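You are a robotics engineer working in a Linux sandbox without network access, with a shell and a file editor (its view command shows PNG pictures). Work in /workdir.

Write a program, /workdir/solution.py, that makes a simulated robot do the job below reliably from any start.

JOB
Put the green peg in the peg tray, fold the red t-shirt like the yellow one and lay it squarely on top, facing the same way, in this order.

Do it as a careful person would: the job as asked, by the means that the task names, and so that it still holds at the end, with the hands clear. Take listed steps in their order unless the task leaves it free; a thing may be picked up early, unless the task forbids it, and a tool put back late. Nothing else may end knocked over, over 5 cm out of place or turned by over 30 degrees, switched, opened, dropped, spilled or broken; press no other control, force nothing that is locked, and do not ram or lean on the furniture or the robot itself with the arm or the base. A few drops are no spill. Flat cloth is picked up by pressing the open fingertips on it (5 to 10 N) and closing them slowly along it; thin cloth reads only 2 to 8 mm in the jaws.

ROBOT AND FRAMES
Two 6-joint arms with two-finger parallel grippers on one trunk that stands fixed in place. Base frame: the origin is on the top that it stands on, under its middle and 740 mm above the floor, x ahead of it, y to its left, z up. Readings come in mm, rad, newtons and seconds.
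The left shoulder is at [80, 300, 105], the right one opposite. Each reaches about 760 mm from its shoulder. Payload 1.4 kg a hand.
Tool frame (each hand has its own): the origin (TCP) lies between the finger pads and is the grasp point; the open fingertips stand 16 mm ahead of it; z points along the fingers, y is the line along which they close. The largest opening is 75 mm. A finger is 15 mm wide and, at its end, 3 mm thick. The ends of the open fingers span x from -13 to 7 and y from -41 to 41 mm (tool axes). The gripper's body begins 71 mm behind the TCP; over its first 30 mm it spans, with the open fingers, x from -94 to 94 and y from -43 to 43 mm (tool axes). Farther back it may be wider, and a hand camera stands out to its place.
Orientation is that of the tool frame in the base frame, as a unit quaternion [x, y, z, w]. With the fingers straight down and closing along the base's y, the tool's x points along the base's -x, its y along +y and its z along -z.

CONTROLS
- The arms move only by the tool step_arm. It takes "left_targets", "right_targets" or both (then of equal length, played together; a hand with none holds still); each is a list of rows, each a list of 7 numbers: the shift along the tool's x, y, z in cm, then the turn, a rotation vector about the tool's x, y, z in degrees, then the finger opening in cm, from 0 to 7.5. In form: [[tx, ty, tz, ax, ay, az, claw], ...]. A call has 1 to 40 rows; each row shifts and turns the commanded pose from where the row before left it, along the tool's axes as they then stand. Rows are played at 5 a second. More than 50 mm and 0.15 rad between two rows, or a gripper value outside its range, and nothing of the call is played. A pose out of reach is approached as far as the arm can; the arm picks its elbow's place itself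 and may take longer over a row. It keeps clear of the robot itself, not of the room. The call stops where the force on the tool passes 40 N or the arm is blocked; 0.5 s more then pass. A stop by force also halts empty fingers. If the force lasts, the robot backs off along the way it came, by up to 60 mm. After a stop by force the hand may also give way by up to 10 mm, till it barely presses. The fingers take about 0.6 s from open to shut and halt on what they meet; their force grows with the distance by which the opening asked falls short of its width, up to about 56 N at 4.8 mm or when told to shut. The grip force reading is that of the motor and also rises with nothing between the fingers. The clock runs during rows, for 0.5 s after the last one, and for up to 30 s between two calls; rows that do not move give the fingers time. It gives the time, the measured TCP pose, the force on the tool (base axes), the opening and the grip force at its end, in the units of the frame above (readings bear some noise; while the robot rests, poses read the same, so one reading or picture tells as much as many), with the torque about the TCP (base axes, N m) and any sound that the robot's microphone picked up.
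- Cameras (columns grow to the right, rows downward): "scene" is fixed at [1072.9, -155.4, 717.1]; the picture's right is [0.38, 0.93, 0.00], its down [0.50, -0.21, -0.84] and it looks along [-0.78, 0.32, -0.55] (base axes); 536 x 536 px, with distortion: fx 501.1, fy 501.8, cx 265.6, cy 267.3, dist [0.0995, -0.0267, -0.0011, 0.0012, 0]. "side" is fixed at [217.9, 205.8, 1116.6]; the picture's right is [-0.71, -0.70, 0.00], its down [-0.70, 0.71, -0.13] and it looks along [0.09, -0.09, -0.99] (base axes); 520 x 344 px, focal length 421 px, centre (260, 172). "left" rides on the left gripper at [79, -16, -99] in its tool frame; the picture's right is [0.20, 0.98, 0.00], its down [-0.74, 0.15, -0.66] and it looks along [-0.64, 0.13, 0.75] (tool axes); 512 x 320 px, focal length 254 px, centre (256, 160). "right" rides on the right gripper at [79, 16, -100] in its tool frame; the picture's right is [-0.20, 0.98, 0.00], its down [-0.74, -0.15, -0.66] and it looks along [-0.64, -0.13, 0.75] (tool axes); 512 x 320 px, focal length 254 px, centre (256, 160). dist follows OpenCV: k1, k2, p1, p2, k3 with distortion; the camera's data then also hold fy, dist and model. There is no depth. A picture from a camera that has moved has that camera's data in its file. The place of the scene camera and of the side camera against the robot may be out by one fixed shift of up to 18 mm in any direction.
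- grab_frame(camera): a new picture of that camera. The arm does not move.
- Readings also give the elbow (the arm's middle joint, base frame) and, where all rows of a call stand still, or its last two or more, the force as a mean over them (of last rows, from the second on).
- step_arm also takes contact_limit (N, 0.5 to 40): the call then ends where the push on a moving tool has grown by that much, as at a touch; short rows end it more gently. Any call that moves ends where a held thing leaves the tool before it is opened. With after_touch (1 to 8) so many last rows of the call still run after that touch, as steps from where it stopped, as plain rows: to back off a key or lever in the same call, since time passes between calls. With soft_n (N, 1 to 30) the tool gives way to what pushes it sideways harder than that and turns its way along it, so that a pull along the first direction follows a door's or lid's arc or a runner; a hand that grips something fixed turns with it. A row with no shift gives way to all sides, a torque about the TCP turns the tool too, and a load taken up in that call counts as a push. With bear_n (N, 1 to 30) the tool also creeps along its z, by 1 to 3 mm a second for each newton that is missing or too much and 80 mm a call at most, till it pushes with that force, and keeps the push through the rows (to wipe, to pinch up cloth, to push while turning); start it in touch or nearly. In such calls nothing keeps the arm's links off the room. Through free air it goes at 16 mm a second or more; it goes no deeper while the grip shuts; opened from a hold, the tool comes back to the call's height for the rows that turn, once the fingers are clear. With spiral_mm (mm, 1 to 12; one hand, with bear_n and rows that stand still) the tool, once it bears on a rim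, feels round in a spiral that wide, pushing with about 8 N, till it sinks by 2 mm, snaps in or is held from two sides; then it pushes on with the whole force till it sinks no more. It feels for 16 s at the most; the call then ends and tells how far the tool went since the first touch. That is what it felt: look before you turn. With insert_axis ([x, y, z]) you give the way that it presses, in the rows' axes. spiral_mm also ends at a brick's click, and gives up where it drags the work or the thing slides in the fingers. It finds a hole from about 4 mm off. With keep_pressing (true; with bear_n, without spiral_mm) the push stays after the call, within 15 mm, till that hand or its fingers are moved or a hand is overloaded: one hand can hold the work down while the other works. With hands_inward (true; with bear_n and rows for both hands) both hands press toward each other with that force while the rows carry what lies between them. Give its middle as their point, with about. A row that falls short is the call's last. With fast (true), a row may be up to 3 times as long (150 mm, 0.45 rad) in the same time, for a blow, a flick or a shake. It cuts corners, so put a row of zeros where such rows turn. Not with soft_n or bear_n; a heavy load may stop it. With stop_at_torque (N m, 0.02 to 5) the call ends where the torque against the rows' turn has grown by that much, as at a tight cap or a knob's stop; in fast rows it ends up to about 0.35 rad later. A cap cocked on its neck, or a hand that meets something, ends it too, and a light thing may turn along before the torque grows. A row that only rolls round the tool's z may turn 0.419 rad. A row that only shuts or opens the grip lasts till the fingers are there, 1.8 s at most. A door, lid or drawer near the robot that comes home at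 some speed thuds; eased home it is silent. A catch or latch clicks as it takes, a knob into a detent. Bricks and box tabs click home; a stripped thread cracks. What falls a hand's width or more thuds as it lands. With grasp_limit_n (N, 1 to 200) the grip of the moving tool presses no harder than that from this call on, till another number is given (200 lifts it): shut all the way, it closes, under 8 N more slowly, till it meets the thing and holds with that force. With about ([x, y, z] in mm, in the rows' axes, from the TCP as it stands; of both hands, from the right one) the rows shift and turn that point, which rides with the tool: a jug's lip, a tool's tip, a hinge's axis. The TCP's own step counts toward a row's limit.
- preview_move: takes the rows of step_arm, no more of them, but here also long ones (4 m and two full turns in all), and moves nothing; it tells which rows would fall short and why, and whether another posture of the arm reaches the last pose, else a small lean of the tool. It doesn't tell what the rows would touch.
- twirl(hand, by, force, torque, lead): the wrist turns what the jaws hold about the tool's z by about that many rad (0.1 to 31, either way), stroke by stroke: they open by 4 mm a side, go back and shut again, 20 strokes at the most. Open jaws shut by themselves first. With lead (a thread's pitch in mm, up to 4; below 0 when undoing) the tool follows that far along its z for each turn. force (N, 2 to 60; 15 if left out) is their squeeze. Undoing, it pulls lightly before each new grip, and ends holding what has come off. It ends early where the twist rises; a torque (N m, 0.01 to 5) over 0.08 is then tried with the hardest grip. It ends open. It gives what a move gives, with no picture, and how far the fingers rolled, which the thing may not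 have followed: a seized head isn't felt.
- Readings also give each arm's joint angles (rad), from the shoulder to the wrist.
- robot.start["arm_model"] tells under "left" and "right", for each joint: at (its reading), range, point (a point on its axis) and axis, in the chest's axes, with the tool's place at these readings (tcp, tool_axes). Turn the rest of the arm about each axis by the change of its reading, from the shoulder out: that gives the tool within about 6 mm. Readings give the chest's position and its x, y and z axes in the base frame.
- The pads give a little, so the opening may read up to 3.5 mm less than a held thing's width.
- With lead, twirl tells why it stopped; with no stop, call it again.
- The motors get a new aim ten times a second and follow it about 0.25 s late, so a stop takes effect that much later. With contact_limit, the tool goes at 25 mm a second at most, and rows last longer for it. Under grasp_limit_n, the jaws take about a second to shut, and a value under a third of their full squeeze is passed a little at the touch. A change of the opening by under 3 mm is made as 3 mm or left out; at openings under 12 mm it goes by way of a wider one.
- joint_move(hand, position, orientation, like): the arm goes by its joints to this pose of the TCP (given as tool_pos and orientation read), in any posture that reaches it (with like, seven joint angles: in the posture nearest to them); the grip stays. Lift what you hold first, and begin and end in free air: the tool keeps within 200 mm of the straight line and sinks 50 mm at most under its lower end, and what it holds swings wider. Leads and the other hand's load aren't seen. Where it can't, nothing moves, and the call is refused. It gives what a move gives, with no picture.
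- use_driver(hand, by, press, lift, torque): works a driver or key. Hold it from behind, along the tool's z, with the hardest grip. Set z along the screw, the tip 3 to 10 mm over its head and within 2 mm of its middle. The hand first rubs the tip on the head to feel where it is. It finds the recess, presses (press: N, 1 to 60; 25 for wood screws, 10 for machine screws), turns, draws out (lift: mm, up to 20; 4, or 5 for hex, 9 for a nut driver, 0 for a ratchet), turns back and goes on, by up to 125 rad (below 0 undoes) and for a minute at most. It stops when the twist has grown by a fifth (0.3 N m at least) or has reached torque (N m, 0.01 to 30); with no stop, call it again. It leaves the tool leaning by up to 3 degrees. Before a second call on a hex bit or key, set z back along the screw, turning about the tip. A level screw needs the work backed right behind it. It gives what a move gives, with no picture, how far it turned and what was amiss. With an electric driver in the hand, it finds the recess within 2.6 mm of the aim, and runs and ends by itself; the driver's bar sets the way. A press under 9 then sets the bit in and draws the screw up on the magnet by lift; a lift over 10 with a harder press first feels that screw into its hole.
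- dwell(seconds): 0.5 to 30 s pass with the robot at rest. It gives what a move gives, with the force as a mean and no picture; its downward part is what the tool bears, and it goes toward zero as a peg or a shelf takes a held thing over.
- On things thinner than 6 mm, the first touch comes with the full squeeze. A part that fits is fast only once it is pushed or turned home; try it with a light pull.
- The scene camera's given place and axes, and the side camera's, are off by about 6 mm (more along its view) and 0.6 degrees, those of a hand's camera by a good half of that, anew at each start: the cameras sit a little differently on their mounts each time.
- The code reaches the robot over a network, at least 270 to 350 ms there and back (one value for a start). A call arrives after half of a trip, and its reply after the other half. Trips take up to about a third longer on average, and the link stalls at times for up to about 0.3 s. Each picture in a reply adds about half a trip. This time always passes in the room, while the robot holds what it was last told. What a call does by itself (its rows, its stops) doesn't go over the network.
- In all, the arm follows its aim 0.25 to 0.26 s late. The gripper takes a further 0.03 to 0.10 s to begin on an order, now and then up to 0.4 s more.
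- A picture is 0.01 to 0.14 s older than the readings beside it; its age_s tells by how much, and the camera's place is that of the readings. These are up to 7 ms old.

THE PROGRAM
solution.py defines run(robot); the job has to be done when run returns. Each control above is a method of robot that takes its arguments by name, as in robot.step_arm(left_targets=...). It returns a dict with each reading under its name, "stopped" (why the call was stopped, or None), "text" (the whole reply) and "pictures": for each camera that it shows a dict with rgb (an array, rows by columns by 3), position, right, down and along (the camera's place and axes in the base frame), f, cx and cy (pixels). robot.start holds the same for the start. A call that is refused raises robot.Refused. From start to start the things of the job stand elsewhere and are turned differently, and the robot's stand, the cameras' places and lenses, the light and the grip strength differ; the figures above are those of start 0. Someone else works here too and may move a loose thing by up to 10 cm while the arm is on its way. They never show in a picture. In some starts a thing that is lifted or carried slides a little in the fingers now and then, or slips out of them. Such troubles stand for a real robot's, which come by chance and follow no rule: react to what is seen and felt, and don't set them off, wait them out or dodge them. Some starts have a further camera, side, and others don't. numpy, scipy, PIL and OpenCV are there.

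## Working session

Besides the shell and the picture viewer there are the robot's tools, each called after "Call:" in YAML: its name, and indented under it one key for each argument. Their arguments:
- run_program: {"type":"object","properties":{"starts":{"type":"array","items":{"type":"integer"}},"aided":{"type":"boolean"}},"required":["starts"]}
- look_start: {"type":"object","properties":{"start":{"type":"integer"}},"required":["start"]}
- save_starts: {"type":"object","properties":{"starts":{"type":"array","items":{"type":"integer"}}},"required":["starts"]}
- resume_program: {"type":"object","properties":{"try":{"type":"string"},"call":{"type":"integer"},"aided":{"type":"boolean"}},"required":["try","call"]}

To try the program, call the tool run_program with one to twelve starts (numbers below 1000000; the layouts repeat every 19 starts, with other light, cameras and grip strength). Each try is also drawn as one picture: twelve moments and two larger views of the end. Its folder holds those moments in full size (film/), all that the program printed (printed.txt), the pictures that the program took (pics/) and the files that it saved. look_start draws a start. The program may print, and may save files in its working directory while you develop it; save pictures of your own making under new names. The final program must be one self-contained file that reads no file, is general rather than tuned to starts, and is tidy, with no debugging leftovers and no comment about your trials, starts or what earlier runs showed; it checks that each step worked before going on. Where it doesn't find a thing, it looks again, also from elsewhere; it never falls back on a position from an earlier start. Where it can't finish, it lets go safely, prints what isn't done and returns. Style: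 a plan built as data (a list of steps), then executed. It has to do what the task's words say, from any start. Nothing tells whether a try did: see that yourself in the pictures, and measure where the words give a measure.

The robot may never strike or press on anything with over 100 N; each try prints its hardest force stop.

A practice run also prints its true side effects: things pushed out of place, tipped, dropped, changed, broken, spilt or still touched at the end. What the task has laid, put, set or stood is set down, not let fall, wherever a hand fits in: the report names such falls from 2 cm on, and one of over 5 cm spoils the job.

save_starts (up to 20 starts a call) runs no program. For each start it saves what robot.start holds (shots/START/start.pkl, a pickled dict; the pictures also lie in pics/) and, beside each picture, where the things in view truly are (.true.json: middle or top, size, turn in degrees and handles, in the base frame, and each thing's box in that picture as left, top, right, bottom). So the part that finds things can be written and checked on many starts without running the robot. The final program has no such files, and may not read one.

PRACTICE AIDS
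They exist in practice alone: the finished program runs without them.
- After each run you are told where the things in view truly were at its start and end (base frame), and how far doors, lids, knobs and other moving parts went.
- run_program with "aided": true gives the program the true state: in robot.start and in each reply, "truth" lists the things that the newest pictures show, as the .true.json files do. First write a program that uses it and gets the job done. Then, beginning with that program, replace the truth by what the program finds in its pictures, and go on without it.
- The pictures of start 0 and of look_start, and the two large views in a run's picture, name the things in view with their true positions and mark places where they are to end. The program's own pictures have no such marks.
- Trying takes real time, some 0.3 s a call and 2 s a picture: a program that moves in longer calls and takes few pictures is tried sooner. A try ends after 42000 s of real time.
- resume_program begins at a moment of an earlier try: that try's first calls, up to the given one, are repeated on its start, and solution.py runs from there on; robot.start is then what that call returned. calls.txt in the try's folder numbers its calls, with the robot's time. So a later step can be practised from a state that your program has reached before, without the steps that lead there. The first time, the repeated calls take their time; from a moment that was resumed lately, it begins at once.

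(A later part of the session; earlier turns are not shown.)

```bash
cd /workdir; cat src/4_work.py; cat src/dbg.py; cat dev/r17.py; cat src/mk.sh
```

```text
# ------------------------------------------------------------------------- looking and taking

HOVER, PRESS = 42.0, 5.0
LOOKOUTS = (-0.6, -1.4, -2.0)

# Where the fingers go down: their middle, the line along which they close, their opening, how far the hand moves
# while they close, so that one finger can stay where it is, the way they should point, and the tool axes found for it.
Pinch = namedtuple("Pinch", "point closing opening sweep pointing axes", defaults=(np.zeros(3), -UP, None))

# A place for each hand, with the turn since the pinch and the way the fingers point.  With a hinge, the hand may
# only swing about that line of the cloth.
Station = namedtuple("Station", "places turn pointing hinge", defaults=(0.0, -UP, None))


def attitude(closing, pointing):
    tilt = np.cross(-UP, unit(pointing))
    upright = np.column_stack([left_of(closing), closing, -UP])
    return Rotation.from_rotvec(unit(tilt) * math.asin(min(1.0, length(tilt)))).as_matrix() @ upright


def goal_at(station, hand, pinch, miss):
    turn = turned(station.turn)
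    wishes = list(zip(np.eye(3), attitude(turn @ pinch.closing, station.pointing).T, (1, 1, 1.5)))
    if station.hinge is not None:
        wishes.append((station.hinge @ pinch.axes, turn @ station.hinge, 3))
    return Goal(station.places[hand] + miss, wishes)


class Bench:
    """The robot at its table: looks at it, and takes hold of things where the hand cameras see them.

    The overview is the picture of a fixed camera.  A hand's miss is what has to be added to a place in the overview
    for that hand to get there.
    """

    def __init__(self, robot):
        self.robot, self.arms = robot, Arms(robot)
        self.whites = {camera: View(camera, picture, self.arms).white
                       for camera, picture in robot.start["pictures"].items()}
        self.fixed = [camera for camera in ("side", "scene") if camera in self.whites]
        self.offset, self.views, self.edge = np.zeros(3), [], None
        self.misses = {hand: np.zeros(3) for hand in HANDS}
        self.pinches, self.posture, self.pending, self.taken, self.least = {}, {}, [], None, FIRM

    def grab(self, camera):
        picture = self.robot.grab_frame(camera=camera)["pictures"][camera]
        view = View(camera, picture, self.arms, self.whites[camera], self.offset * (camera == self.fixed[0]))
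        self.whites[camera] = view.white
        return view

    def look(self, all_round=False):
        """Take a new overview with the arms out of the way; all round, other pictures fill in what it does not show."""
        arms, others = self.arms, []
        arms.park()
        for angle in LOOKOUTS if all_round else ():
            goal = gripping(FOOT["left"] + 270 * toward(angle) + 220 * UP, left_of(toward(angle)))
            arms.travel(solve_afresh("left", goal, arms.boxes)[0], 0)
            others.append(self.grab("left"))
        arms.park()
        self.views = [self.grab(camera) for camera in self.fixed[:1 + all_round]] + others
        self.edge = self.views[0].front_edge()

    def map(self, colours, height, views=None):
        """The map from the first of the views that sees each cell; without views, of what lies on the table."""
        field = np.zeros(GRID_SHAPE, np.float32)
        for view in views or self.views:
            field = np.where(field == 0, view.map(colours, height), field)
        return np.where(GRID[..., 1] < self.edge - (35 if views else 0), np.float32(0 if views else -1), field)

    def find_box(self, colours, height, sizes):
        """The patch of these colours whose length and width lie within sizes."""
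        for views in [self.views] + [[view] for view in self.views[1:]]:
            field = self.map(colours, height, views) * (GRID[..., 1] > self.edge)
            for outline in blobs(field, 0.5 * sizes[0][0] * sizes[1][0]):
                box = box_round(outline, height)
                if all(low <= side <= high for side, (low, high) in zip(box.size, sizes)):
                    angles = box.angle + np.radians(np.arange(-6, 7, 1.5))
                    return Box(*fit_shape(field, corners_of(box.size), box.centre, angles, 10)[:2], box.size)
        raise Unseen("nothing %s of the right size is in view" % colours[0])

    def find_again(self, view, colours, box, slack=25.0):
        """The box as a hand camera sees it from close by."""
        centre, angle, score = fit_shape(self.map(colours, box.centre[2], [view]), corners_of(box.size), box.centre,
                                         box.angle + np.radians(np.arange(-12, 13, 2)), 50, slack)
        if score < 0.5:
            raise Setback("the %s thing is not where it was" % colours[0])
        return Box(centre, angle, box.size)

    def cloth(self, height=3.0):
        outlines = blobs(self.map(["red"], height), 8000)
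        if not outlines:
            raise Unseen("the red t-shirt is not in view")
        return outlines[0]

    def miss(self, hand, view, point, height):
        """How far from its place in the overview the hand's camera sees the cloth around point."""
        half, reach = 70, 22
        known = CELL * np.round(self.misses[hand] / CELL)
        seen = window(self.map(["red"], height, [view]), point + known, half)
        spread = cv2.getGaussianKernel(2 * half + 1, 50 / CELL)
        shift, score = agreement(window(self.map(["red"], height, self.views[:1]), point, half + reach),
                                 np.float32(seen * (spread @ spread.T)), 18.0)
        if score < 0.6:
            raise Setback("the cloth is not where it was")
        ray = point - view.position
        doubt = 1 / (1 + (1.3 * ray[2] / length(ray * FLAT)) ** 4)
        return known - shift + doubt * (shift @ unit(ray * FLAT)) * unit(ray * FLAT)

    def stance(self, pinches, route=()):
        """The posture for the pinches, and the pinches with the hands the way round that also suits the route."""
        arms, options, best = self.arms, [], None
        for hand, pinch in pinches.items():
            goals = [gripping(pinch.point, side * pinch.closing, pinch.pointing) for side in (1, -1)]
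            options.append([(hand, goal, solve_afresh(hand, goal, arms.boxes)[0][hand]) for goal in goals])
        stations = [station for leg in route for station in leg.postures][1::2]
        for choice in itertools.product(*options):
            goals = {hand: goal for hand, goal, _ in choice}
            posture = arms.through({hand: joints for hand, _, joints in choice}, [goals])[0][0]
            (posture,), cost = arms.through(posture, [goals])
            chosen = {hand: pinch._replace(closing=goals[hand].wishes[0][1], axes=pose_of(hand, posture[hand])[1])
                      for hand, pinch in pinches.items()}
            cost = 3 * cost + 0.1 * sum(joints[5] ** 2 for joints in posture.values())
            if stations and (best is None or cost < best[0]):
                cost += 2 * arms.through(posture, [{hand: goal_at(one, hand, pinch, 0) for hand, pinch in chosen.items()}
                                                   for one in stations])[1]
            if best is None or cost < best[0]:
                best = cost, posture, chosen
        return best[1:]

    def line_up(self, posture, height, aside=None):
        """Hover over the pinches, or aside from them, and find each hand's miss there.  Returns the hands' views."""
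        arms, opening = self.arms, max(pinch.opening for pinch in self.pinches.values())
        arms.travel(arms.shifted(posture, {hand: self.misses[hand] + HOVER * UP + (aside or {}).get(hand, 0)
                                           for hand in posture}), opening)
        views = {hand: self.grab(hand) for hand in posture}
        self.misses.update({hand: self.miss(hand, view, self.pinches[hand].point, height) for hand, view in views.items()})
        return views

    def settle(self, posture, opening):
        """Bring the fingertips to just over the posture, correcting for where the joints come to rest."""
        arms = self.arms
        for height in (30, 20):
            arms.move([Leg([arms.shifted(posture, height * UP)], opening, 12)], learn=True)
            if all(length((arms.pose(hand)[0] - pose_of(hand, joints)[0]) * FLAT) < 3 for hand, joints in posture.items()):
                break

    def pinch(self, posture):
        """Press the open fingertips on the cloth and close them along it.  A slight hold will do only at a second go."""
        arms, opening = self.arms, max(pinch.opening for pinch in self.pinches.values())
        posture = arms.shifted(posture, self.misses)
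        closed = arms.shifted(posture, {hand: pinch.sweep for hand, pinch in self.pinches.items()})
        self.settle(posture, opening)
        arms.move([Leg([arms.shifted(posture, 8 * UP)], opening, 14), Leg([posture], opening, 9),
                   Leg([pressing(posture, PRESS)], opening, 16), Leg([pressing(arms.shifted(closed, -5 * UP), PRESS)], 0, rows=4)])
        if min(map(arms.opening, self.pinches)) < self.least:
            self.least = HOLDING
            raise Setback("the fingers caught too little cloth")
        self.least, self.posture, self.taken = FIRM, closed, arms.shifted(closed, 15 * UP)
        self.pending = [Leg([arms.shifted(closed, 10 * UP)], 0)]

    def take(self, pinches, route, height=3.0):
        """Pinch the cloth so that it can be led along the route."""
        posture, self.pinches = self.stance(pinches, route)
        self.line_up(posture, height)
        self.pinch(posture)

    def lead(self, route):
        """Take the hands along the route's stations."""
        legs, self.pending = self.pending, []
        for leg in route:
            stations = [{hand: goal_at(station, hand, pinch, self.misses[hand]) for hand, pinch in self.pinches.items()}
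                        for station in leg.postures]
            legs.append(leg._replace(postures=self.arms.through(self.posture, stations)[0]))
            self.posture = legs[-1].postures[-1]
        self.arms.move(legs, most=WATCHED_ROWS)
        if route[-1].opening == 0 and min(map(self.arms.opening, self.pinches)) < HOLDING:
            raise Setback("the cloth slipped from the fingers")

    def release(self, last, opening, brush=np.zeros(3)):
        """Open the fingers at the last station, moving along brush, and lift them away."""
        middle, self.taken = sum(last.places.values()) / len(last.places), None

        def moved(shift, apart=0):
            return [last._replace(places={hand: place + shift + unit(place - middle) * max(0, apart - length(place - middle))
                                          for hand, place in last.places.items()})]

        try:
            self.lead([Leg(moved(0.4 * brush + UP), opening, rows=2), Leg(moved(brush + 14 * UP), opening, 25),
                       Leg(moved(1.2 * brush + 45 * UP) + moved(1.3 * brush + 100 * UP, 120), opening)])
        except Setback:
            self.let_go()

    def let_go(self):
        """Open the hands and lift them clear.  What they hold up in the air is first set down where it was taken."""
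        arms, taken, self.taken = self.arms, self.taken, None
        tips = [arms.pose(hand)[0] for hand in taken or () if arms.opening(hand) > HOLDING]
        if any(tip[2] > 90 or tip[1] < self.edge + 30 for tip in tips):
            with contextlib.suppress(Setback):
                arms.travel(taken, None)
        posture = arms.posture()
        arms.move([Leg([arms.shifted(posture, 2 * UP)], 40, rows=3), Leg([arms.raised(posture)], 40, 30)], grasp_limit_n=200)


# ======================= development only =======================
import builtins, time, traceback, pickle
np.set_printoptions(precision=1, suppress=True, linewidth=200)
def log(*a):
    with open('log.txt', 'a') as f: builtins.print(*a, file=f)
PEGS=[(252,-82),(206,-194),(263,-172),(315,-24),(235,-58),(181,-95),(191,-144),(225,153),(117,15),(317,-69),(196,-209),(171,18),(165,81),(273,-64),(156,-32),(247,-120),(233,-151),(59,-107),(191,6)]
DBG = dict(tag='', t0=time.time(), truth={}, n=0)
def layout(robot):
    p = [t for t in robot.start['truth'] if t['name'] == 'green peg'][0]['centre']
    return int(np.argmin([math.hypot(p[0] - a, p[1] - b) for a, b in PEGS]))
def wrap(cls, name, after=None, before=None):
    inner = getattr(cls, name)
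    def outer(self, *a, **k):
        if before: before(self, *a, **k)
        r = None
        try:
            r = inner(self, *a, **k); return r
        finally:
            if after: after(self, r, *a, **k)
    setattr(cls, name, outer)
def after_play(s, r, paths, **k):
    r = s.reading; DBG['n'] += 1
    extra = [l[:200] for l in r['text'].split('\n') if l and not l.startswith(('left_', 'right_', 'chest', 'clock', 'left joints', 'right joints'))]
    log(f"[{r['clock']:.1f}s real {time.time()-DBG['t0']:.0f}] {DBG['tag']} rows {len(next(iter(paths.values())))}", (r['stopped'] or '')[:150], extra or '')
def after_move(s, r, legs, **k):
    for h, q in legs[-1].postures[-1].items():
        p, R = s.pose(h); p1, R1 = pose_of(h, q)
        log('    ', h, 'at', p, 'err', p - p1, 'jerr', np.degrees(joints_for(h, p, R) - q), 'tilt', round(math.degrees(math.acos(min(1, -R[2, 2])))), 'open', s.opening(h), 'F', np.array(s.reading[h + '_wrist_force']))
wrap(Arms, 'play', after_play); wrap(Arms, 'move', after_move)
def tt(p): return (TO_TABLE @ p).round().astype(int).tolist()
def grab(self, camera):
    shift = self.offset * (camera == self.fixed[0])
    r = self.robot.grab_frame(camera=camera); DBG['n'] += 1
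    for t in r.get('truth', []):
        if 'centre' in t: DBG['truth'][t['name']] = t
    t = DBG['truth'].get('red t-shirt')
    if t and camera == self.fixed[0]:
        log('   truth', [tt(p) for p in t['own_corners']], 'neck', tt(t['neck']), 'open', t['lies_open'], 'top', t['top_z'])
    with open('snaps.txt', 'a') as f: builtins.print(repr((DBG['tag'], (camera,), DBG['truth'])), file=f)
    with open('states.pkl', 'ab') as f: pickle.dump((DBG['tag'], camera, DBG['n'], {k: v for k, v in self.arms.reading.items() if k != 'pictures'}, shift, self.whites, self.edge), f)
    view = View(camera, r['pictures'][camera], self.arms, self.whites[camera], shift); self.whites[camera] = view.white
    return view
Bench.grab = grab
wrap(Bench, 'miss', lambda s, r, hand, view, point, *a: log('   miss', hand, point, '->', r))
wrap(Bench, 'find_box', lambda s, r, c, *a: log('   box', c, r))
wrap(Bench, 'find_again', lambda s, r, v, c, box, *a: log('   again', c, r and (r.centre - box.centre, round(math.degrees(r.angle - box.angle)))))
wrap(Bench, 'look', lambda s, r, *a: s.grab('scene') if DBG['tag'] in DBG.get('scene', ()) else None)
wrap(Bench, 'pinch', lambda s, r, *a: log('   pinched', [s.arms.opening(h) for h in s.pinches]), lambda s, *a: log('   pinch', {h: (p.point, round(math.degrees(bearing(p.closing)))) for h, p in s.pinches.items()}, 'misses', s.misses))
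wrap(Job, 'find_pile', lambda s, r: s.pile and log('   pile', s.pile.centre, round(math.degrees(s.pile.angle)), 'true', [(tt(DBG['truth'][n]['centre']), DBG['truth'][n]['yaw'] + 45) for n in ('folded yellow t-shirt', 'folded blue t-shirt') if n in DBG['truth']]))
wrap(View, 'collar', lambda s, r, near, *a: log('   collar', near, '->', r))
wrap(Job, 'lie', lambda s, r: r and log('   lie', round(r.length), round(math.degrees(bearing(r.up))), r.neck))
wrap(Job, 'misses_at_pile', lambda s, r, *a: log('   there', r))
def logged(step):
    def guard(f, what):
        def inner(job):
            DBG['tag'] = step.act.__name__
            if what == 'act': log('==', DBG['tag'], 'call', DBG['n'])
            try: r = f(job)
            except Setback as e: log('   SETBACK', what, e); raise
            except Exception: log('   SETBACK', traceback.format_exc()); raise
            if what == 'done': log('   done?', DBG['tag'], r)
            return r
        return inner
    return guard(step.act, 'act'), guard(step.done, 'done')
_new = {step.act: logged(step) for step in PLAN}
PLAN = [Step(s.words, *_new[s.act], s.needs and _new[s.needs][0]) for s in PLAN]
DBG['tag'] = 'put_peg'
def after_through(s, r, posture, stations, idle=None):
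    if idle is not None: return
    for q, st in zip(r[0], stations):
        for h in q:
            e = length(pose_of(h, q[h])[0] - st[h].tip)
            if e > 2: log('   SHORT', DBG['tag'], h, st[h].tip, round(e))
    ws = [(q['left'], st['left'].wishes[3]) for q, st in zip(r[0], stations) if 'left' in st and len(st['left'].wishes) > 3]
    if ws: log('   hinge off/tilt', [(round(math.degrees(math.acos(min(1, pose_of('left', q)[1] @ w[0] @ w[1])))), round(math.degrees(math.acos(-pose_of('left', q)[1][2, 2])))) for q, w in ws])
def after_stance(s, r, pinches, *a):
    for h, q in r[0].items():
        R = pose_of(h, q)[1]; tilt = math.degrees(math.acos(min(1, -R[2, 2]))); off = math.degrees(math.acos(min(1, R[:, 1] @ r[1][h].closing))); slant = math.degrees(math.asin(R[2, 1]))
        if tilt > 30 or off > 10 or abs(slant) > 2: log('   STANCE', DBG['tag'], h, pinches[h].point, 'tilt', round(tilt), 'off', round(off), 'slant', round(slant, 1))
wrap(Arms, 'through', after_through); wrap(Bench, 'stance', after_stance)
def run(robot):
    n=layout(robot)
    VAR.update({0:dict(bspan=285),1:dict(bspan=305),2:dict(bspan=295,twice=1)}[n%3])
    DBG['scene']=('lay_on_pile','return_pile')
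    log('VARIANT',n,VAR); execute(Job(robot))
#!/bin/sh
cd /workdir; cat src/[0-9]_*.py "$@" > solution.py
```

```bash
cd /workdir; cat src/5_job.py
```

```text
# ----------------------------------------------------------------------------------- the job

VAR = dict(bspan=290, twice=0, length=219, line=74, apex=157, high=168, skew=8, end=68, taut=8, inset=34, gap=6, drift=6)

PEG_LENGTH, PEG_TOP, TRAY_TOP, PILE_TOP, PACKET_TOP = 100.0, 16.0, 30.0, 42.0, 64.0
PILE_SIZE = (216.0, 176.0)
FOLDED = np.array([[-108, -88], [92, -88], [108, -48], [100, 0], [108, 48], [92, 88], [-108, 88]], float)

# How the spread t-shirt lies: its outline, the direction from hem to collar, the nearer neck point, and its length.
Lie = namedtuple("Lie", "outline up neck length")


def pair(middle, angle, span):
    return {"left": middle + toward(angle) * span / 2, "right": middle - toward(angle) * span / 2}


def lifting(pinches, top, turn):
    """Stations from the pinches up to the places top, rising first."""
    stations = []
    for part, rise in ((0.0, 0.2), (0.1, 0.45), (0.3, 0.75), (0.6, 0.97)):
        start = {hand: pinch.point for hand, pinch in pinches.items()}
        lines = [places["left"] - places["right"] for places in (start, top)]
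        middle = sum((1 - part) * start[hand] + part * top[hand] for hand in HANDS) / 2
        span = length(lines[0] * FLAT) + (length(lines[1] * FLAT) - length(lines[0] * FLAT)) * part
        places = pair(middle * FLAT, bearing(lines[0]) + turn * (part + rise) / 2, span)
        stations.append(Station({hand: places[hand] + rise * top[hand][2] * UP for hand in HANDS}, turn * (part + rise) / 2))
    return stations


class Job(Bench):
    """The steps of the job, each with the check that tells from the overview whether it is done."""

    def __init__(self, robot):
        super().__init__(robot)
        self.tray = self.pile = self.home = self.middle = None
        self.spreads, self.pile_moved, self.laid = 0, False, False

    # The peg

    def peg_in_tray(self):
        self.tray = self.find_box(TRAY_COLOURS, TRAY_TOP, ((125, 185), (65, 115)))
        self.find_pile()
        green = (GRID[self.map(["green"], PEG_TOP) > 0] - self.tray.centre) @ turned(self.tray.angle)
        return (np.abs(green[:, :2]) < np.divide(self.tray.size, 2)).all(1).sum() * CELL ** 2 > 500

    def take_peg(self):
        """Take the peg by its middle.  Returns the hand's miss there."""
        arms = self.arms
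        peg = self.find_box(["green"], PEG_TOP - 4, ((75, 135), (8, 34)))
        posture, pinches = self.stance({"left": Pinch(peg.centre * FLAT + 4 * UP, left_of(toward(peg.angle)), 0)})
        arms.travel(arms.shifted(posture, 62 * UP + 14 * left_of(pinches["left"].closing)), 70)
        seen = peg._replace(size=(PEG_LENGTH, 18))
        for glance in range(3):
            last, seen = seen, self.find_again(self.grab("left"), ["green"], seen)
            if glance and length(seen.centre - last.centre) < 9:
                break
            closing = left_of(toward(seen.angle))
            closing *= np.sign(closing @ pinches["left"].closing)
            posture = arms.through(posture, [{"left": gripping(seen.centre * FLAT + 4 * UP, closing)}])[0][0]
            self.settle(posture, 52)
        arms.move([Leg([arms.shifted(posture, 6 * UP)], 52, 14), Leg([posture], 52, 8), Leg([posture], 0)], grasp_limit_n=25)
        if not 11 < arms.opening("left") < 22:
            raise Setback("the peg is not between the fingers")
        self.taken = posture
        return np.clip((seen.centre - peg.centre) * FLAT, -25, 25)

    def put_peg(self):
        arms, miss = self.arms, self.take_peg()
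        tray = self.tray._replace(centre=self.tray.centre + miss / 2)
        posture, pinches = self.stance({"left": Pinch(tray.centre * FLAT + 10 * UP, left_of(toward(tray.angle)), 0)})
        closing = pinches["left"].closing
        arms.travel(arms.shifted(posture, 95 * UP + 25 * left_of(closing) - 60 * closing), 0)
        if arms.opening("left") < 11:
            raise Setback("the peg slipped from the fingers")
        view = self.grab("left")
        tray = self.find_again(view, TRAY_COLOURS[:2], tray)
        closing = left_of(toward(tray.angle)) * np.sign(left_of(toward(tray.angle)) @ closing)
        other = GRID[(view.map(["blue"], 18) > 0) & (np.linalg.norm(GRID - tray.centre * FLAT, axis=2) < 70)]
        aside = -13 * np.sign((other.mean(0) - tray.centre) @ closing) if len(other) > 30 else 0
        tip = arms.pose("left")[0]
        ahead = (GRID[view.map(["green"], tip[2] + 10) > 0] - tip) @ left_of(closing)
        slid = np.clip(np.percentile(ahead, 99.5) - PEG_LENGTH / 2, -30, 30) if len(ahead) > 20 else 0
        place = tray.centre * FLAT + aside * closing - slid * left_of(closing) + 10 * UP
        posture = arms.through(posture, [{"left": gripping(place, closing)}])[0][0]
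        arms.move([Leg([arms.shifted(posture, 60 * UP)], 0, 25)])
        self.settle(arms.shifted(posture, 8 * UP), 0)
        arms.move([Leg([arms.shifted(posture, 6 * UP)], 0, 14), Leg([posture], 0, 8), Leg([posture], 27),
                   Leg([arms.shifted(posture, 50 * UP)], 27, 20)], grasp_limit_n=200)
        self.offset, self.taken = self.offset + np.clip(0.6 * miss + 0.4 * (tray.centre - self.tray.centre), -25, 25), None

    # The pile

    def find_folded(self, colour, height):
        """The folded t-shirt of that colour, with its angle toward the collar."""
        field = self.map([colour], height)
        field[GRID[..., 1] > -20] = np.minimum(field[GRID[..., 1] > -20], 0)
        outlines = blobs(field, 6000)
        if not outlines or (field > 0).sum() * CELL ** 2 < 12000:
            raise Unseen("the pile is not in view")
        centre, angle = outlines[0].mean(0), math.pi / 2
        for step, reach in ((4, 70), (1, 8)):
            centre, angle, _ = fit_shape(field, FOLDED, centre, angle + np.radians(step * np.arange(-7, 8)), reach, 200)
        return Box(centre * FLAT + height * UP, angle, PILE_SIZE)

    def find_pile(self):
        self.pile = self.find_folded("red", PACKET_TOP) if self.laid else self.find_folded("yellow", PILE_TOP - 3)
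        self.arms.boxes = [self.tray, self.pile]
        if not self.pile_moved:
            self.home = self.pile

    def room(self):
        """How far along the table is free up to the pile."""
        return (self.pile.centre + corners_of(self.pile.size) @ turned(self.pile.angle)[:, :2].T)[:, 0].min() - 5

    def touch(self, spot, force):
        """Set the left fingertips down on a spot with force.  Returns their posture and their line of closing."""
        arms = self.arms
        posture, spots = self.stance({"left": spot})
        arms.travel(arms.shifted(posture, 45 * UP), spot.opening)
        arms.move([Leg([arms.shifted(posture, 14 * UP)], None, 16), Leg([posture], None, 7),
                   Leg([pressing(posture, force)], None, 9)])
        return posture, spots["left"].closing

    def draw_pile(self, goal, force=8.0):
        """Slide the pile to goal under the closed fingertips."""
        arms, way, self.pile_moved = self.arms, unit((goal - self.pile.centre) * FLAT), True
        lead = 20 * way + 4 * left_of(way) + PILE_TOP * UP
        start, end = self.pile.centre * FLAT + lead, goal * FLAT + lead + 2.5 * force * way
        posture, closing = self.touch(Pinch(start, left_of(unit(((start + end) / 2 - FOOT["left"]) * FLAT)), 0), force)
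        postures = arms.through(posture, [{"left": gripping(place, closing)} for place in np.linspace(start, end, 6)])[0]
        arms.move([Leg([pressing(one, force) for one in postures], 0, 14)], most=2 * WATCHED_ROWS)
        arms.move([Leg([arms.shifted(arms.posture(["left"]), 25 * UP)], 0, 14), Leg([arms.raised(postures[-1], 130)], 0)])

    def push_pile(self, rest):
        """Push the pile on by its lowest t-shirt, keeping the open fingertips just clear of the table."""
        arms, way = self.arms, toward(np.clip(bearing(rest), -0.25, 0.25))
        arms.boxes, start, pointing = [self.tray], self.pile.centre * FLAT - 135 * way, -UP + 0.55 * way
        posture, closing = self.touch(Pinch(start, left_of(way), 72, pointing=pointing), 4)
        level = aim = arms.pose("left")[0][2] + VAR["gap"]
        for ahead in np.linspace(0, rest @ way + 44, math.ceil(rest @ way / 42) + 2):
            posture = arms.through(posture, [{"left": gripping(start + ahead * way + aim * UP, closing, pointing)}])[0][0]
            arms.move([Leg([posture], 72, 14)])
            aim -= np.clip(0.9 * (arms.pose("left")[0][2] - level), -8, 8) * (ahead > 0)
        posture = arms.shifted(arms.posture(["left"]), 6 * UP - 28 * way)
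        arms.move([Leg([posture], 72, 14), Leg([arms.raised(posture, 130)], 72)])

    def has_room(self):
        self.find_pile()
        return self.room() > 470

    def make_room(self):
        self.draw_pile(self.pile.centre + (530 - self.room()) * ALONG)

    def near_place(self):
        """Where both hands reach the pile, next to the t-shirt."""
        return at(np.clip(np.percentile(self.cloth()[:, 0], 97) + 112, 395, 425), self.edge + 160)

    def pile_is_near(self):
        self.find_pile()
        return (np.abs(self.pile.centre - self.near_place())[:2] < (24, 30)).all()

    def fetch_pile(self):
        self.draw_pile(self.near_place())

    def pile_is_home(self):
        self.find_pile()
        rest = (self.home.centre - self.pile.centre) * FLAT
        return rest[0] < 25 and length(rest) < 45

    def return_pile(self):
        rest = (self.home.centre - self.pile.centre) * FLAT
        if not self.laid:
            self.draw_pile(self.home.centre)
        elif rest[0] > 10:
            self.push_pile(rest)

    # The t-shirt

    def heap_is_open(self):
        return cv2.contourArea(np.float32(self.cloth()[:, :2])) > 68000

    def open_heap(self):
        """Lift the heap by its far ends, let it hang past the table's edge and draw it back over that edge."""
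        outline, edge = self.cloth(14), self.edge
        gaps = np.linalg.norm(outline[::2, None] - outline[::2], axis=2)
        ends = sorted(outline[::2][list(np.unravel_index(gaps.argmax(), gaps.shape))], key=lambda end: end @ at(1, 1))
        ends = [farthest(outline, end - other) for end, other in (ends, ends[::-1])]
        line = unit(ends[1] - ends[0])
        pinches = {"right": Pinch(ends[0] + 15 * line + UP, line, 55), "left": Pinch(ends[1] - 19 * line + UP, left_of(line), 55)}
        span, middle, last = gaps.max() + 22, np.clip(self.room() - 280, 200, 230), min(edge + 305, -50)
        way = [(edge - 75, 315, 0), (edge - 75, 185, 0), (edge - 20, 75, 0), (edge + 80, 38, 0), (edge + 180, 36, 0.04),
               (last - 37, 30, 0.14), (last, 10, 0.2)]
        stations = [Station(pair(at(middle, inward, up), angle, span - 2 * index), angle - bearing(line))
                    for index, (inward, up, angle) in enumerate(way)]
        route = [Leg(lifting(pinches, stations[0].places, -bearing(line)) + stations, 0)]
        self.take(pinches, route, 14)
        self.lead(route)
        self.release(stations[-1], 50)

    def lie(self):
        outline = self.cloth()
        corner = farthest(outline, at(-1, -0.8))
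        seam, along_seam = line_through(stretch(outline, corner, -40, -190))
        hem, along_hem = line_through(stretch(outline, corner, 40, 190))
        up = unit(along_seam - left_of(along_hem))
        neck = farthest(outline[np.abs((outline - seam) @ left_of(up) - 110) < 40], up)
        return Lie(outline, up, neck, abs((neck - hem) @ left_of(along_hem)))

    def lies_spread(self):
        return self.spreads > VAR["twice"] and self.lie().length > (372 if self.spreads < 3 else 335)

    def spread(self):
        """Hang the t-shirt from a hem corner and the sleeve on its side, and draw it face up over the table's edge."""
        outline, edge = self.cloth(), self.edge
        sleeve = farthest(outline[outline[:, 0] > outline[:, 0].mean()], at(0.5, 1))
        hem = farthest(outline, at(-1, 0.9)) if self.spreads else farthest(outline[outline[:, 1] < edge + 180], at(1, -0.35))
        line = unit(sleeve - hem)
        if hem[1] < edge + 10:
            hem = hem + line * (edge + 10 - hem[1]) / line[1]
        inside = left_of(line) * np.sign(left_of(line) @ (outline.mean(0) - hem))
        pinches = {"right": Pinch(hem + 20 * inside + 28 * line + 3 * UP, line, 46, 23 * line),
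                   "left": Pinch(sleeve + 20 * inward_at(outline, sleeve) + 2 * UP, left_of(line), 46)}
        span = max(length(pinches["right"].point + 23 * line - pinches["left"].point) - 5, VAR["bspan"] * (self.spreads >= VAR["twice"]))
        rise, last, start = 50, min(edge + 305, -45), np.clip(self.room() - 420, 100, 130)
        way = [(edge - 70, 310, 0, rise), (edge - 70, 180, 0, rise), (edge - 25, 70, 0.45 * rise, 0.8 * rise),
               (edge + 70, 38, 0.85 * rise, 0.45 * rise), (edge + 190, 36, rise, 15), (last - 35, 30, rise, 5), (last, 10, rise, 0)]
        stations = []
        for inward, up, ahead, above in way:
            ahead = min(ahead, 0.5 * (start + span - 245) - 72 - inward)
            along = math.sqrt(span ** 2 - ahead ** 2 - above ** 2)
            stations.append(Station({"right": at(start, inward, up), "left": at(start + along, inward + ahead, up + above)},
                                    math.atan2(ahead, along) - bearing(line)))
        route = [Leg(lifting(pinches, stations[0].places, -bearing(line)) + stations, 0)]
        self.take(pinches, route)
        self.spreads += 1
        self.lead(route)
        self.release(stations[-1], 46)

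    def lies_halved(self):
        return self.middle is not None and 190 < np.ptp(np.percentile(self.cloth(8)[:, 0], (2, 98))) < 285

    def fold_in_half(self):
        """Lift the t-shirt by the line across its middle and lay it down with the hem half underneath."""
        if self.middle is not None and not self.lies_spread():
            raise Setback("the t-shirt lies neither spread nor halved")
        (outline, up, neck, _), edge = self.lie(), self.edge
        across, middle = left_of(up), neck - VAR["length"] * up
        right, left = (crossing(outline, middle, side * across) - 22 * side * across for side in (-1, 1))
        right += across * max(0, edge + 26 - right[1])
        left = right + across * min(np.clip((neck - right) @ across - 178 - edge, 185, 250), length(left - right))
        pinches = {"left": Pinch(left + 3 * UP, up, 42), "right": Pinch(right + 3 * UP, up, 42)}
        span, start = length(left - right) + 2, (left + right) / 2
        end = at(100, min(-104 - span / 2, edge + 165))
        top = end + 210 * ALONG
        lift = [Station(pair((1 - part) * start + part * top + height * UP, bearing(across) - part * bearing(up), span),
                        -part * bearing(up), hinge=across) for part, height in ((0, 50), (0.05, 120), (0.3, 200), (0.7, 250), (1, 245))]
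        way = [(215, 212, 0.24), (185, 190, 0.48), (135, 152, 0.6), (75, 100, 0.6), (28, 45, 0.6), (0, 20, 0.6)]
        laying = [Station(pair(end + ahead * ALONG + height * UP, math.pi / 2, span), -bearing(up), -UP + lean * ALONG, across)
                  for ahead, height, lean in way]
        self.take(pinches, [Leg(lift + laying, 0)])
        self.middle = end + 100 * ALONG + ((neck - start) @ across + 48) * INWARD
        self.lead([Leg(lift, 0, 40)])
        self.lead([Leg(laying, 0, 32)])
        self.release(laying[-1], 30, -26 * ALONG)

    def misses_at_pile(self, ending, collar):
        """Hover in the ending posture and find from the pile's nearest edges how far each hand misses there."""
        arms, pile, outward, misses = self.arms, self.pile, -left_of(collar), {}
        arms.travel(arms.shifted(ending, 32 * UP - 22 * collar), 0)
        corner = pile.centre + (pile.size[1] * outward - pile.size[0] * collar) / 2
        for hand, joints in ending.items():
            view, spot = self.grab(hand), corner + collar * ((pose_of(hand, joints)[0] - corner) @ collar + 10)
            misses[hand] = outward * view.rim("yellow", pile.centre[2], spot, outward)
            if hand == "right":
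                misses[hand] -= collar * view.rim("yellow", pile.centre[2], corner + misses[hand] - 36 * outward, -collar)
        arms.park()
        return misses

    def lies_on_pile(self):
        if not self.laid:
            return False
        local = (self.cloth(PACKET_TOP) - self.pile.centre) @ turned(self.pile.angle)
        ends = np.percentile(local[:, :2], (4, 96), axis=0) * [[-1], [1]]
        return np.abs(ends - np.divide(self.pile.size, 2)).max() < 25

    def lay_on_pile(self):
        """Lift the halved t-shirt by one side fold.  Draw its other side onto the pile and lay the middle back over it."""
        if self.laid or not self.lies_halved():
            raise Setback("the t-shirt lies neither halved on the table nor squarely on the pile")
        outline, pile = self.cloth(8), self.pile
        fold, side = line_through(stretch(outline, crossing(outline, self.middle, -ALONG), -100, 60))
        up = -left_of(side)
        expected = self.middle + (VAR["length"] - (self.middle - fold) @ up) * up + 8 * UP
        neck, clarity = self.views[0].collar(expected, up, 36)
        neck = neck if clarity > 0.2 else expected
        foot, span = fold + side * ((neck - fold) @ side - VAR["line"]) + 17 * up, 141
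        pinches = {"right": Pinch(foot + 4 * UP, side, 50), "left": Pinch(foot + span * up + 4 * UP, side, 50)}
        collar, turn = toward(pile.angle), pile.angle - bearing(up)
        across, start = left_of(collar), foot + span / 2 * up
        taut = span + VAR["taut"]
        centre = pile.centre * FLAT + collar * (taut / 2 + VAR["inset"] - pile.size[0] / 2 - ((neck - fold) @ up - 218) / 2)

        def station(beyond, height, lead=0.0):
            places = pair(centre + beyond * across + (PILE_TOP + height) * UP + lead * VAR["drift"] * collar, pile.angle, taut)
            places["right"] += lead * VAR["skew"] * (across + UP)
            return Station(places, turn, hinge=up)

        apex, high = VAR["apex"], VAR["high"]
        inward = [station(*one) for one in ((-95, 330), (-50, 290), (25, 225, 0.5), (85, 212, 1), (apex - 13, high + 22, 1), (apex, high, 1))]
        outward = [station(*one) for one in ((apex - 51, high - 5, 1), (apex - 115, 103, 0.7), (4, 54, 0.3), (-42, 42), (-VAR["end"], 24))]
        top = sum(inward[0].places.values()) / 2
        lift = [Station(pair((1 - part) * start + part * top * FLAT + back * side + rise * top[2] * UP, bearing(up) + swing * turn, span + 4),
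                        swing * turn, hinge=up)
                for part, back, rise, swing in ((0, 5, 0.15, 0), (0, 25, 0.4, 0), (0.1, 60, 0.7, 0.05), (0.4, 50, 0.95, 0.35), (0.7, 25, 1, 0.7))]
        stations = lift + inward + outward
        posture, self.pinches = self.stance(pinches, [Leg(stations, 0)])
        goals = [{hand: goal_at(one, hand, pinch, 0) for hand, pinch in self.pinches.items()} for one in stations]
        there = self.misses_at_pile(self.arms.through(posture, goals)[0][-1], collar)

        view = self.line_up(posture, 6, {"left": 50 * side + 18 * up + 22 * UP})["left"]
        seen, clarity = view.collar(neck + self.misses["left"], up, 30)
        if clarity > 0.25:
            off = side * ((seen - neck - self.misses["left"]) @ side)
            self.misses = {"left": self.misses["left"] + off, "right": self.misses["right"] + off / 2}
        self.pinch(posture)
        self.lead([Leg(lift[:3], 0, 40)])
        self.misses = there
        self.lead([Leg(lift[3:] + inward[:1], 0, 40)])
        self.lead([Leg(inward[1:], 0, 30)])
        self.lead([Leg(outward, 0, 28)])
        self.laid = True
        self.release(outward[-1], 32, -26 * across)


# ---------------------------------------------------------------------------------- the plan

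# A step: what it achieves, how, how to tell that it is done, and the earlier step without which it is left out.
Step = namedtuple("Step", "words act done needs", defaults=(None,))
TRIES = 5

PLAN = [
    Step("put the green peg in the tray", Job.put_peg, Job.peg_in_tray),
    Step("make room for the red t-shirt", Job.make_room, Job.has_room),
    Step("open the heap", Job.open_heap, Job.heap_is_open),
    Step("spread the t-shirt face up", Job.spread, Job.lies_spread, Job.open_heap),
    Step("fold it in half", Job.fold_in_half, Job.lies_halved, Job.spread),
    Step("bring the pile within reach of both hands", Job.fetch_pile, Job.pile_is_near, Job.fold_in_half),
    Step("fold its sides and lay it squarely on the pile", Job.lay_on_pile, Job.lies_on_pile, Job.fetch_pile),
    Step("put the pile back in its place", Job.return_pile, Job.pile_is_home),
]


def work_at(job, step):
    """Work at a step until it is seen to be done.  Returns what stood in its way, or None."""
    trouble, fresh = None, bool(job.views)
    for tries_left in range(TRIES, -1, -1):
        try:
            if trouble:
                job.let_go()
            if trouble or not fresh:
                job.look(isinstance(trouble, Unseen))
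            trouble, fresh = None, False
            if step.done(job):
                return None
            if tries_left:
                step.act(job)
        except (Setback, ValueError, IndexError, AttributeError, cv2.error) as error:
            trouble = error
    return trouble or "it did not come out right"


def execute(job):
    undone = {}
    for step in PLAN:
        trouble = "an earlier step failed" if step.needs in undone else work_at(job, step)
        if trouble:
            undone[step.act] = "Not done: %s (%s)." % (step.words, trouble)
    print("\n".join(undone.values()) or "Done.")
```

```bash
cd /workdir; cat dev/fake2.py; cat dev/rep.py; cat dev/ed.py; cat dev/vt.py; cat dev/fin.py; cat dev/t8.py; cat dev/last.py
```

```text
"""dry run: kinematic stand-in with drawn maps. python3 dev/fake2.py [-v] starts"""
import sys,pickle,json,glob,os,numpy as np,importlib.util,time,math,cv2
from scipy.spatial.transform import Rotation as Rot
sys.path.insert(0,'/workdir/dev')
from col import truth
def loadsol():
    spec=importlib.util.spec_from_file_location('sol','/workdir/solution.py'); S=importlib.util.module_from_spec(spec); spec.loader.exec_module(S); return S
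HALF=[(0,15),(60,-5),(148,35),(243,115),(190,198),(148,178),(148,413)]
def shirt(stage,job):
    if stage in ('put_peg','make_room'): return None
    e=job.edge
    def st(pts,o,deg):
        up=S.toward(math.radians(deg)); return [S.at(*o)-t*up+s*S.left_of(up) for s,t in pts]
    other=[(-s,t) for s,t in HALF[::-1]]; inner=[(0,15),(60,-5),(93,10),(84,413)]; o2=(min(job.room-70,455)+35,0)
    d=np.clip(job.room-280,200,230)-215; b=np.clip(job.room-400,100,140); deg=-15 if e>-350 else -8
    hb=S.at(b-15,e+335)+413*S.toward(math.radians(deg))-148*S.left_of(S.toward(math.radians(deg)))
    B=st([(225,140),(190,198),(148,178),(148,413)]+other[:-1],hb[:2]+S.at(0,0 if S.VAR['strip'] else min(305,-45-e)-312)[:2],deg)
    vs=min(-112-(175-2*22)/2,e+165); vo=job.middle[1] if hasattr(job,"middle") else 0
    U=st([(0,15),(60,-5),(93,10),(88,214),(-88,214),(-93,10),(-60,-5)],(300,vs),0) if S.VAR['strip'] else st([(0,15),(60,-5),(148,35),(190,20),(200,120),(148,178),(148,214),(-148,214),(-148,178),(-200,120),(-190,20),(-148,35),(-60,-5)],(300,vo),0)
    return {'bare_side':[(65+d,-100),(370+d,-28),(372+d,-80),(345+d,-92),(470+d,-280),(300+d,-420),(150+d,-420),(80+d,-280),(0+d,-280)],
      'fold_sides':B if job.arms.opening('left')>10 else st(inner+other,(o2[0]-5,e+322),4.6),
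      'fold_in_half':st(inner+[(-s,t) for s,t in inner[::-1]],(o2[0],e+150),4.6) if S.VAR['strip'] else B,'fetch_pile':U,'lay_on_pile':U}.get(stage)
class Fake:
    class Refused(Exception): pass
    def __init__(s,n):
        s.start=pickle.load(open(f'/workdir/shots/{n}/start.pkl','rb')); s.T=truth(n)
        s.start['truth']=list(s.T.values()); s.r=dict(s.start); s.r['text']=''; s.warn={}
    def say(s,*a):
        key=(S.DBG['tag'],a[0],a[1])
        if key not in s.warn: s.warn[key]=1; S.log('WARN',S.DBG['tag'],*a)
    def step_arm(s,**k):
        r=dict(s.r); P={}
        for h in S.HANDS:
            if h+'_targets' in k:
                p=np.array(r[h+'_tool_pos']);R=Rot.from_quat(r[h+'_orientation']).as_matrix(); rows=k[h+'_targets']; assert 0<len(rows)<=40; P[h]=[]
                for row in rows:
                    m=3 if k.get('fast') else 1
                    assert np.linalg.norm(row[:3])<=5*m and np.radians(np.linalg.norm(row[3:6]))<=0.15*m and 0<=row[6]<=7.5,row
                    p=p+R@np.array(row[:3])*10; R=R@Rot.from_rotvec(np.radians(row[3:6])).as_matrix()
                    A=S.TO_TABLE@R; tip=S.TO_TABLE@p+A@S.TIP; q=S.joints_for(h,tip,A); P[h].append(q); t,_,b=S.chain(h,q); b=b[0]
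                    if min((q-S.LOW).min(),(S.HIGH-q).min())<0.012 or S.length(t[0]-tip)>1: s.say('LIMIT',h,tip,np.degrees(q))
                    c=(np.linalg.norm(np.cross(b,S.POLE),axis=1)-S.RADII).min()
                    if c<52: s.say('POLE',h,tip,round(c))
                    if S.length((tip-S.FOOT[h])[:2])<195 and tip[2]<200: s.say('OWN',h,tip)
                r[h+'_tool_pos']=p.tolist(); r[h+'_orientation']=Rot.from_matrix(R).as_quat().tolist(); r[h+'_opening']=max(16 if S.DBG['tag']=='put_peg' else 3,row[6]*10)
        for h in S.HANDS:
            if h not in P:
                A=S.TO_TABLE@Rot.from_quat(r[h+'_orientation']).as_matrix(); P[h]=[S.joints_for(h,S.TO_TABLE@r[h+'_tool_pos']+A@S.TIP,A)]*len(rows)
        a,b=(S.chain(h,np.array(P[h]))[2] for h in S.HANDS); G=np.linalg.norm(a[:,:,None]-b[:,None],axis=3)-S.RADII[:,None]-S.RADII; c=G.min(); i=np.unravel_index(G.argmin(),G.shape)
        if c<24: s.say('CLOSE',S.DBG['n'],round(c),'row,ballL,ballR',[int(x) for x in i],'of',len(rows),[S.chain(h,P[h][i[0]])[0][0] for h in S.HANDS])
        r['clock']+=0.85+0.2*len(rows); s.r=r; return r
    def grab_frame(s,camera): return s.start
    def dwell(s,seconds): return s.r
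def patch(f):
    def draw(pts):
        m=np.full(S.GRID_SHAPE,-1,np.float32); cv2.fillPoly(m,[S.cell_of(np.array([S.at(*p[:2]) for p in pts]))],1); return m
    def rect(n):
        t=f.T[n]; return S.TO_TABLE@t['centre']+S.corners_of(t['size'][:2])@S.turned(math.radians(t['yaw']-45))[:,:2].T
    def mp(job,colours,height,views=None):
        c=colours[0]
        if c=='red':
            pts=shirt(S.DBG['tag'],job)
            if pts is None:
                t=f.T['red t-shirt']; oc=np.array(t['own_corners']); A=S.unit((S.TO_TABLE@(oc[3]-oc[2]))*S.FLAT)
                pts=[S.TO_TABLE@t['centre']+a*A+b*S.left_of(A) for a,b in [(-154,35),(-90,-60),(-20,-110),(50,-50),(117,0),(112,30),(0,90),(-100,75)]]
        elif c=='yellow' and hasattr(f,'pile'): pts=f.pile+S.corners_of((189,229))@S.turned(0.05)[:,:2].T
        else: pts=rect({'green':'green peg','brown':'peg tray','yellow':'folded yellow t-shirt'}[c])
        return np.where(S.GRID[...,1]<job.edge,np.float32(-1),draw(pts))
    S.Bench.map=mp
    def moved(job,r,start,end,*a,**k): f.pile=job.pile.centre+(end-start)-S.unit(end-start)*(15 if a[1] else 35)
    S.wrap(S.Job,'stroke',moved)
    S.View.collar=lambda v,near,up,reach:(near,0.5)
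    S.View.front_edge=lambda v: -332. if (S.TO_TABLE@f.T['folded yellow t-shirt']['centre'])[1]>-190 else -382.
if __name__=='__main__':
    os.makedirs('/tmp/fk',exist_ok=True); os.chdir('/tmp/fk')
    for n in [int(a) for a in sys.argv[1:] if a.isdigit()]:
        for x in glob.glob('*'): os.remove(x)
        S=loadsol(); t=time.time(); f=Fake(n); patch(f); S.run(f); print('start',n,'cpu',round(time.time()-t,1),'clock',round(f.r['clock'],1))
        print(''.join(l[:200].rstrip()+'\n' for l in open('log.txt') if '-v' in sys.argv or not l.startswith(('     ','   truth','   box','   again','   miss','   pinch','[','==','VAR'))),end='')
"""rebuild the Views of a run: states(run,start) -> [(tag,cam,n,reading,picture,shift,whites,edge,truth)]"""
import sys,pickle,glob,numpy as np,cv2,math
sys.path.insert(0,'/workdir/dev')
from vt import S,R,paint
from show import snaps,load
from mont import mont
def states(run,s):
    d=f'/workdir/runs/{run}_start{s}'; out=[]; f=open(d+'/states.pkl','rb')
    for tag,got,truth in snaps(d):
        try: t,cam,n,reading,shift,whites,edge=pickle.load(f)[:7]
        except EOFError: break
        out.append(dict(tag=t,cam=cam,n=n,reading=reading,pic=load(got[cam]),shift=shift,whites=whites,edge=edge,truth=truth,file=got[cam]))
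    return out
def view(x,own=False): return S.View(x['cam'],x['pic'],S.Arms(R(x['reading'])),x['whites'][x['cam']],x['shift'])
def sub(f,a,b,n=1):
    f='/workdir/src/'+f if '/' not in f else f
    s=open(f).read(); assert a in s,(f,a); open(f,'w').write(s.replace(a,b) if n==0 else s.replace(a,b,n))
def block(f,start,end,new):
    """replace from start up to (not including) end"""
    f='/workdir/src/'+f if '/' not in f else f
    s=open(f).read(); i=s.index(start); j=s.index(end,i+1) if end else len(s); open(f,'w').write(s[:i]+new+s[j:])
"""check detection on saved starts"""
import sys,pickle,glob,json,importlib.util,numpy as np,cv2,math,time
sys.path.insert(0,'/workdir/dev')
from col import truth,STARTS
from mont import mont
def loadsol():
    spec=importlib.util.spec_from_file_location('sol','/workdir/solution.py'); S=importlib.util.module_from_spec(spec); spec.loader.exec_module(S); return S
S=loadsol()
class R:
    def __init__(s,d): s.start=d
COL={'red':(0,0,255),'brown':(0,80,140),'yellow':(0,255,255),'green':(0,255,0),'blue':(255,0,0)}
def paint(v,z=10):
    px=v.pixels(S.GRID+z*S.UP); im=cv2.remap(v.picture['rgb'][:,:,::-1].copy(),px,None,cv2.INTER_LINEAR)
    known=v.sample(z)[1]; im[known==0]//=3
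    for c in COL:
        m=np.uint8(v.map([c],z)>0); cs=cv2.findContours(m,cv2.RETR_LIST,cv2.CHAIN_APPROX_NONE)[0]; cv2.drawContours(im,[k for k in cs if len(k)>6],-1,COL[c],1)
    return im
if __name__=='__main__':
    cam=sys.argv[1]; ims=[]
    for s in map(int,sys.argv[2:]):
        d=pickle.load(open(f'/workdir/shots/{s}/start.pkl','rb')); a=S.Arms(R(d)); v=S.View(cam,d['pictures'][cam],a)
        im=paint(v); e=v.front_edge(); r=int(S.cell_of(S.at(0,e))[1]); im[r,::4]=255; im=im[::-1].copy()
        cv2.putText(im,f'{s} {e:.0f}',(5,20),0,0.7,(0,255,255),2); ims.append(im[30:,50:650])
    cv2.imwrite('/workdir/dev/o.png',mont(ims,3))
"""python3 dev/fin.py RUN: packet against the pile, after laying and at the end"""
import sys; sys.path.insert(0,'/workdir/dev')
from rep import *
run=sys.argv[1]; only=sys.argv[2:]; ims=[]
for d in sorted(glob.glob(f'/workdir/runs/{run}_start*'),key=lambda d:int(d.split('start')[1])):
    s=d.split('start')[1]
    if only and s not in only: continue
    st=states(run,s); side=[x for x in st if x['cam']=='side']
    names=[x['tag'] for x in side]
    if 'lay_on_pile' not in names: continue
    lay=[x for x in side if x['tag']=='lay_on_pile'][-1]; end=side[-1]; sc=[x for x in st if x['cam']=='scene']
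    line=f'{s:>4}'
    for x in (lay,end):
        T=x['truth']; r=T['red t-shirt']; c=S.TO_TABLE@r['centre']; cs=np.array([S.TO_TABLE@p for p in r['corners']])
        Vv,Uu=np.meshgrid(np.arange(c[1]+160,c[1]-160,-1.),np.arange(c[0]-150,c[0]+150,1.),indexing='ij'); v=view(x)
        im=cv2.remap(v.picture['rgb'][:,:,::-1].copy(),v.pixels(np.dstack([Uu,Vv,0*Uu+55])),None,cv2.INTER_CUBIC); im=np.uint8(np.clip(im*(170/np.percentile(im,80)),0,255))
        px=lambda p:(int(p[0]-c[0]+150),int(c[1]+160-p[1]))
        cv2.polylines(im,[np.array([px(p) for p in cs])],True,(0,255,0),1)
        if x is lay:
            y=T['folded yellow t-shirt']; yc=S.TO_TABLE@y['centre']; a=math.radians(y['yaw']+45); up=S.toward(a); rt=-S.left_of(up)
            cv2.polylines(im,[np.array([px(yc+p[0]*up+p[1]*rt) for p in S.corners_of((229,189))])],True,(0,255,255),1)
            e=[S.length((cs[i]-cs[i-1])[:2]) for i in range(4)]; n=S.TO_TABLE@r['neck']
            line+=' size %3d x %3d top %d off (%+3d %+3d) edges -u %+3d +u %+3d low %+3d high %+3d neck %+3d yaw %d'%(min(e[:2]),max(e[:2]),r['top_z'],(c-yc)@rt,(c-yc)@up,-((cs-yc)@rt).min()-94,((cs-yc)@rt).max()-94,-((cs-yc)@up).min()-114,((cs-yc)@up).max()-114,(n-c)@rt,y['yaw']+45)
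        cv2.putText(im,s,(5,15),0,0.5,(0,255,255),1); ims.append(im)
    if sc:
        x=sc[-1]; v=view(x); p=v.pixels(c[None])[0]; im=cv2.getRectSubPix(v.picture['rgb'][:,:,::-1].copy(),(225,240),tuple(map(float,p))); im=cv2.resize(im,(300,320),interpolation=cv2.INTER_CUBIC)
        ims.append(np.uint8(np.clip(im*(170/np.percentile(im,80)),0,255)))
    else: ims.append(ims[-1]*0)
    print(line)
cv2.imwrite('/workdir/dev/o.png',mont(ims,6))
"""hands at the end of the lay, in the pile's frame as their cameras saw it, against true corners"""
import sys,re; sys.path.insert(0,'/workdir/dev')
from rep import *
run=sys.argv[1]
def local(v,tip,up,sx,sy,c):
    rt=-S.left_of(up); f=v.map(['yellow'],39)
    def samp(P): return cv2.remap(f,np.float32((P-S.GRID_CORNER)[...,:2]/S.CELL),None,cv2.INTER_LINEAR)
    def edge(o,n,t):
        d=np.arange(-60,61,1.); w=np.arange(-25,26,2.); P=o+d[:,None,None]*n+w[:,None]*t
        prof=samp(P).mean(1); k=np.r_[np.ones(8),0,-np.ones(8)]; sc=np.correlate(prof,k,'same'); return d[sc.argmax()],sc.max()/16
    a,qa=edge(tip*S.FLAT+ (15*up if sy<0 else -15*up),sx*rt,up)
    b,qb=edge(tip*S.FLAT+sx*(a-40)*rt,-up,rt) if sy<0 else (0,0)
    return a,b,qa,qb
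for s in sys.argv[2:]:
    st=states(run,s); hs=[x for x in st if x['tag']=='lay_on_pile' and x['cam'] in S.HANDS][:2]
    y=hs[-1]['truth']['folded yellow t-shirt']; c=S.TO_TABLE@y['centre']; up=S.toward(math.radians(y['yaw']+45)); rt=-S.left_of(up)
    sc=[x for x in st if x['tag']=='lay_on_pile' and x['cam']=='scene'][2]; A=S.Arms(R(sc['reading']))
    lay=[x for x in st if x['tag']=='lay_on_pile' and x['cam']=='side'][-1]; r=lay['truth']['red t-shirt']; y2=lay['truth']['folded yellow t-shirt']
    sx=1 if (A.pose('left')[0]-c)@rt>0 else -1; line=f'{s} '
    for x in hs:
        h=x['cam']; tip=S.Arms(R(x['reading'])).pose(h)[0]; a,b,qa,qb=local(view(x),tip,up,sx,-1 if h=='right' else 1,c); d=A.pose(h)[0]-tip
        line+=' %s (%+4.0f %+4.0f z%3.0f)'%(h,sx*(88-a)+d@rt,(-108+b+d@up) if h=='right' else (A.pose(h)[0]-c)@up,A.pose(h)[0][2])
    c2=S.TO_TABLE@y2['centre']; u2=S.toward(math.radians(y2['yaw']+45)); r2=-S.left_of(u2)
    cs=[((S.TO_TABLE@p-c2)@r2,(S.TO_TABLE@p-c2)@u2) for p in r['corners']]; cs.sort(key=lambda p:math.atan2(p[1],p[0])); n=S.TO_TABLE@r['neck']-c2
    print(line,'| LL LR UR UL',' '.join('(%+4.0f %+4.0f)'%p for p in cs),'neck (%+4.0f %+4.0f)'%(n@r2,n@u2),'pile moved',(c2-c)[:2].round(),y2['yaw']-y['yaw'])
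"""python3 dev/last.py RUN tag,tag starts [kw]: last side map of each tag, one row a start"""
import sys,glob,cv2,numpy as np
sys.path.insert(0,'/workdir/dev')
from show import *
run,tags=sys.argv[1:3]; rest=sys.argv[3:]; only=[a for a in rest if a.isdigit()]; kw=dict(res=2.0,u0=-40,u1=580,v0=-420,v1=80); kw.update((a.split('=')[0],float(a.split('=')[1])) for a in rest if '=' in a); cols=int(kw.pop('cols',0)); ims=[]; tags=tags.split(',')
for d in sorted(glob.glob(f'/workdir/runs/{run}_start*'),key=lambda d:int(d.split('start')[1].split('_')[0])):
    s=d.split('start')[1]
    if only and s not in only: continue
    sn=snaps(d)
    for tag in tags:
        hit=[x for x in sn if x[0]==tag and 'side' in x[1]]
        if hit:
            im,px=uvmap(load(hit[-1][1]['side']),**kw); t=hit[-1][2].get('red t-shirt')
            if t:
                for k,p in enumerate(t['own_corners']+[t['neck']]): cv2.putText(im,'0123n'[k],tuple(np.add(px(p@U,p@V),(-4,4)).tolist()),0,0.4,(0,255,0),1)
            cv2.putText(im,s+' '+tag,(5,15),0,0.5,(0,255,255),1); ims.append(im)
        elif len(tags)>1 and ims: ims.append(np.zeros_like(ims[-1]))
cv2.imwrite('/workdir/dev/o.png',mont(ims,cols or (len(tags) if len(tags)>2 else 4)))
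```

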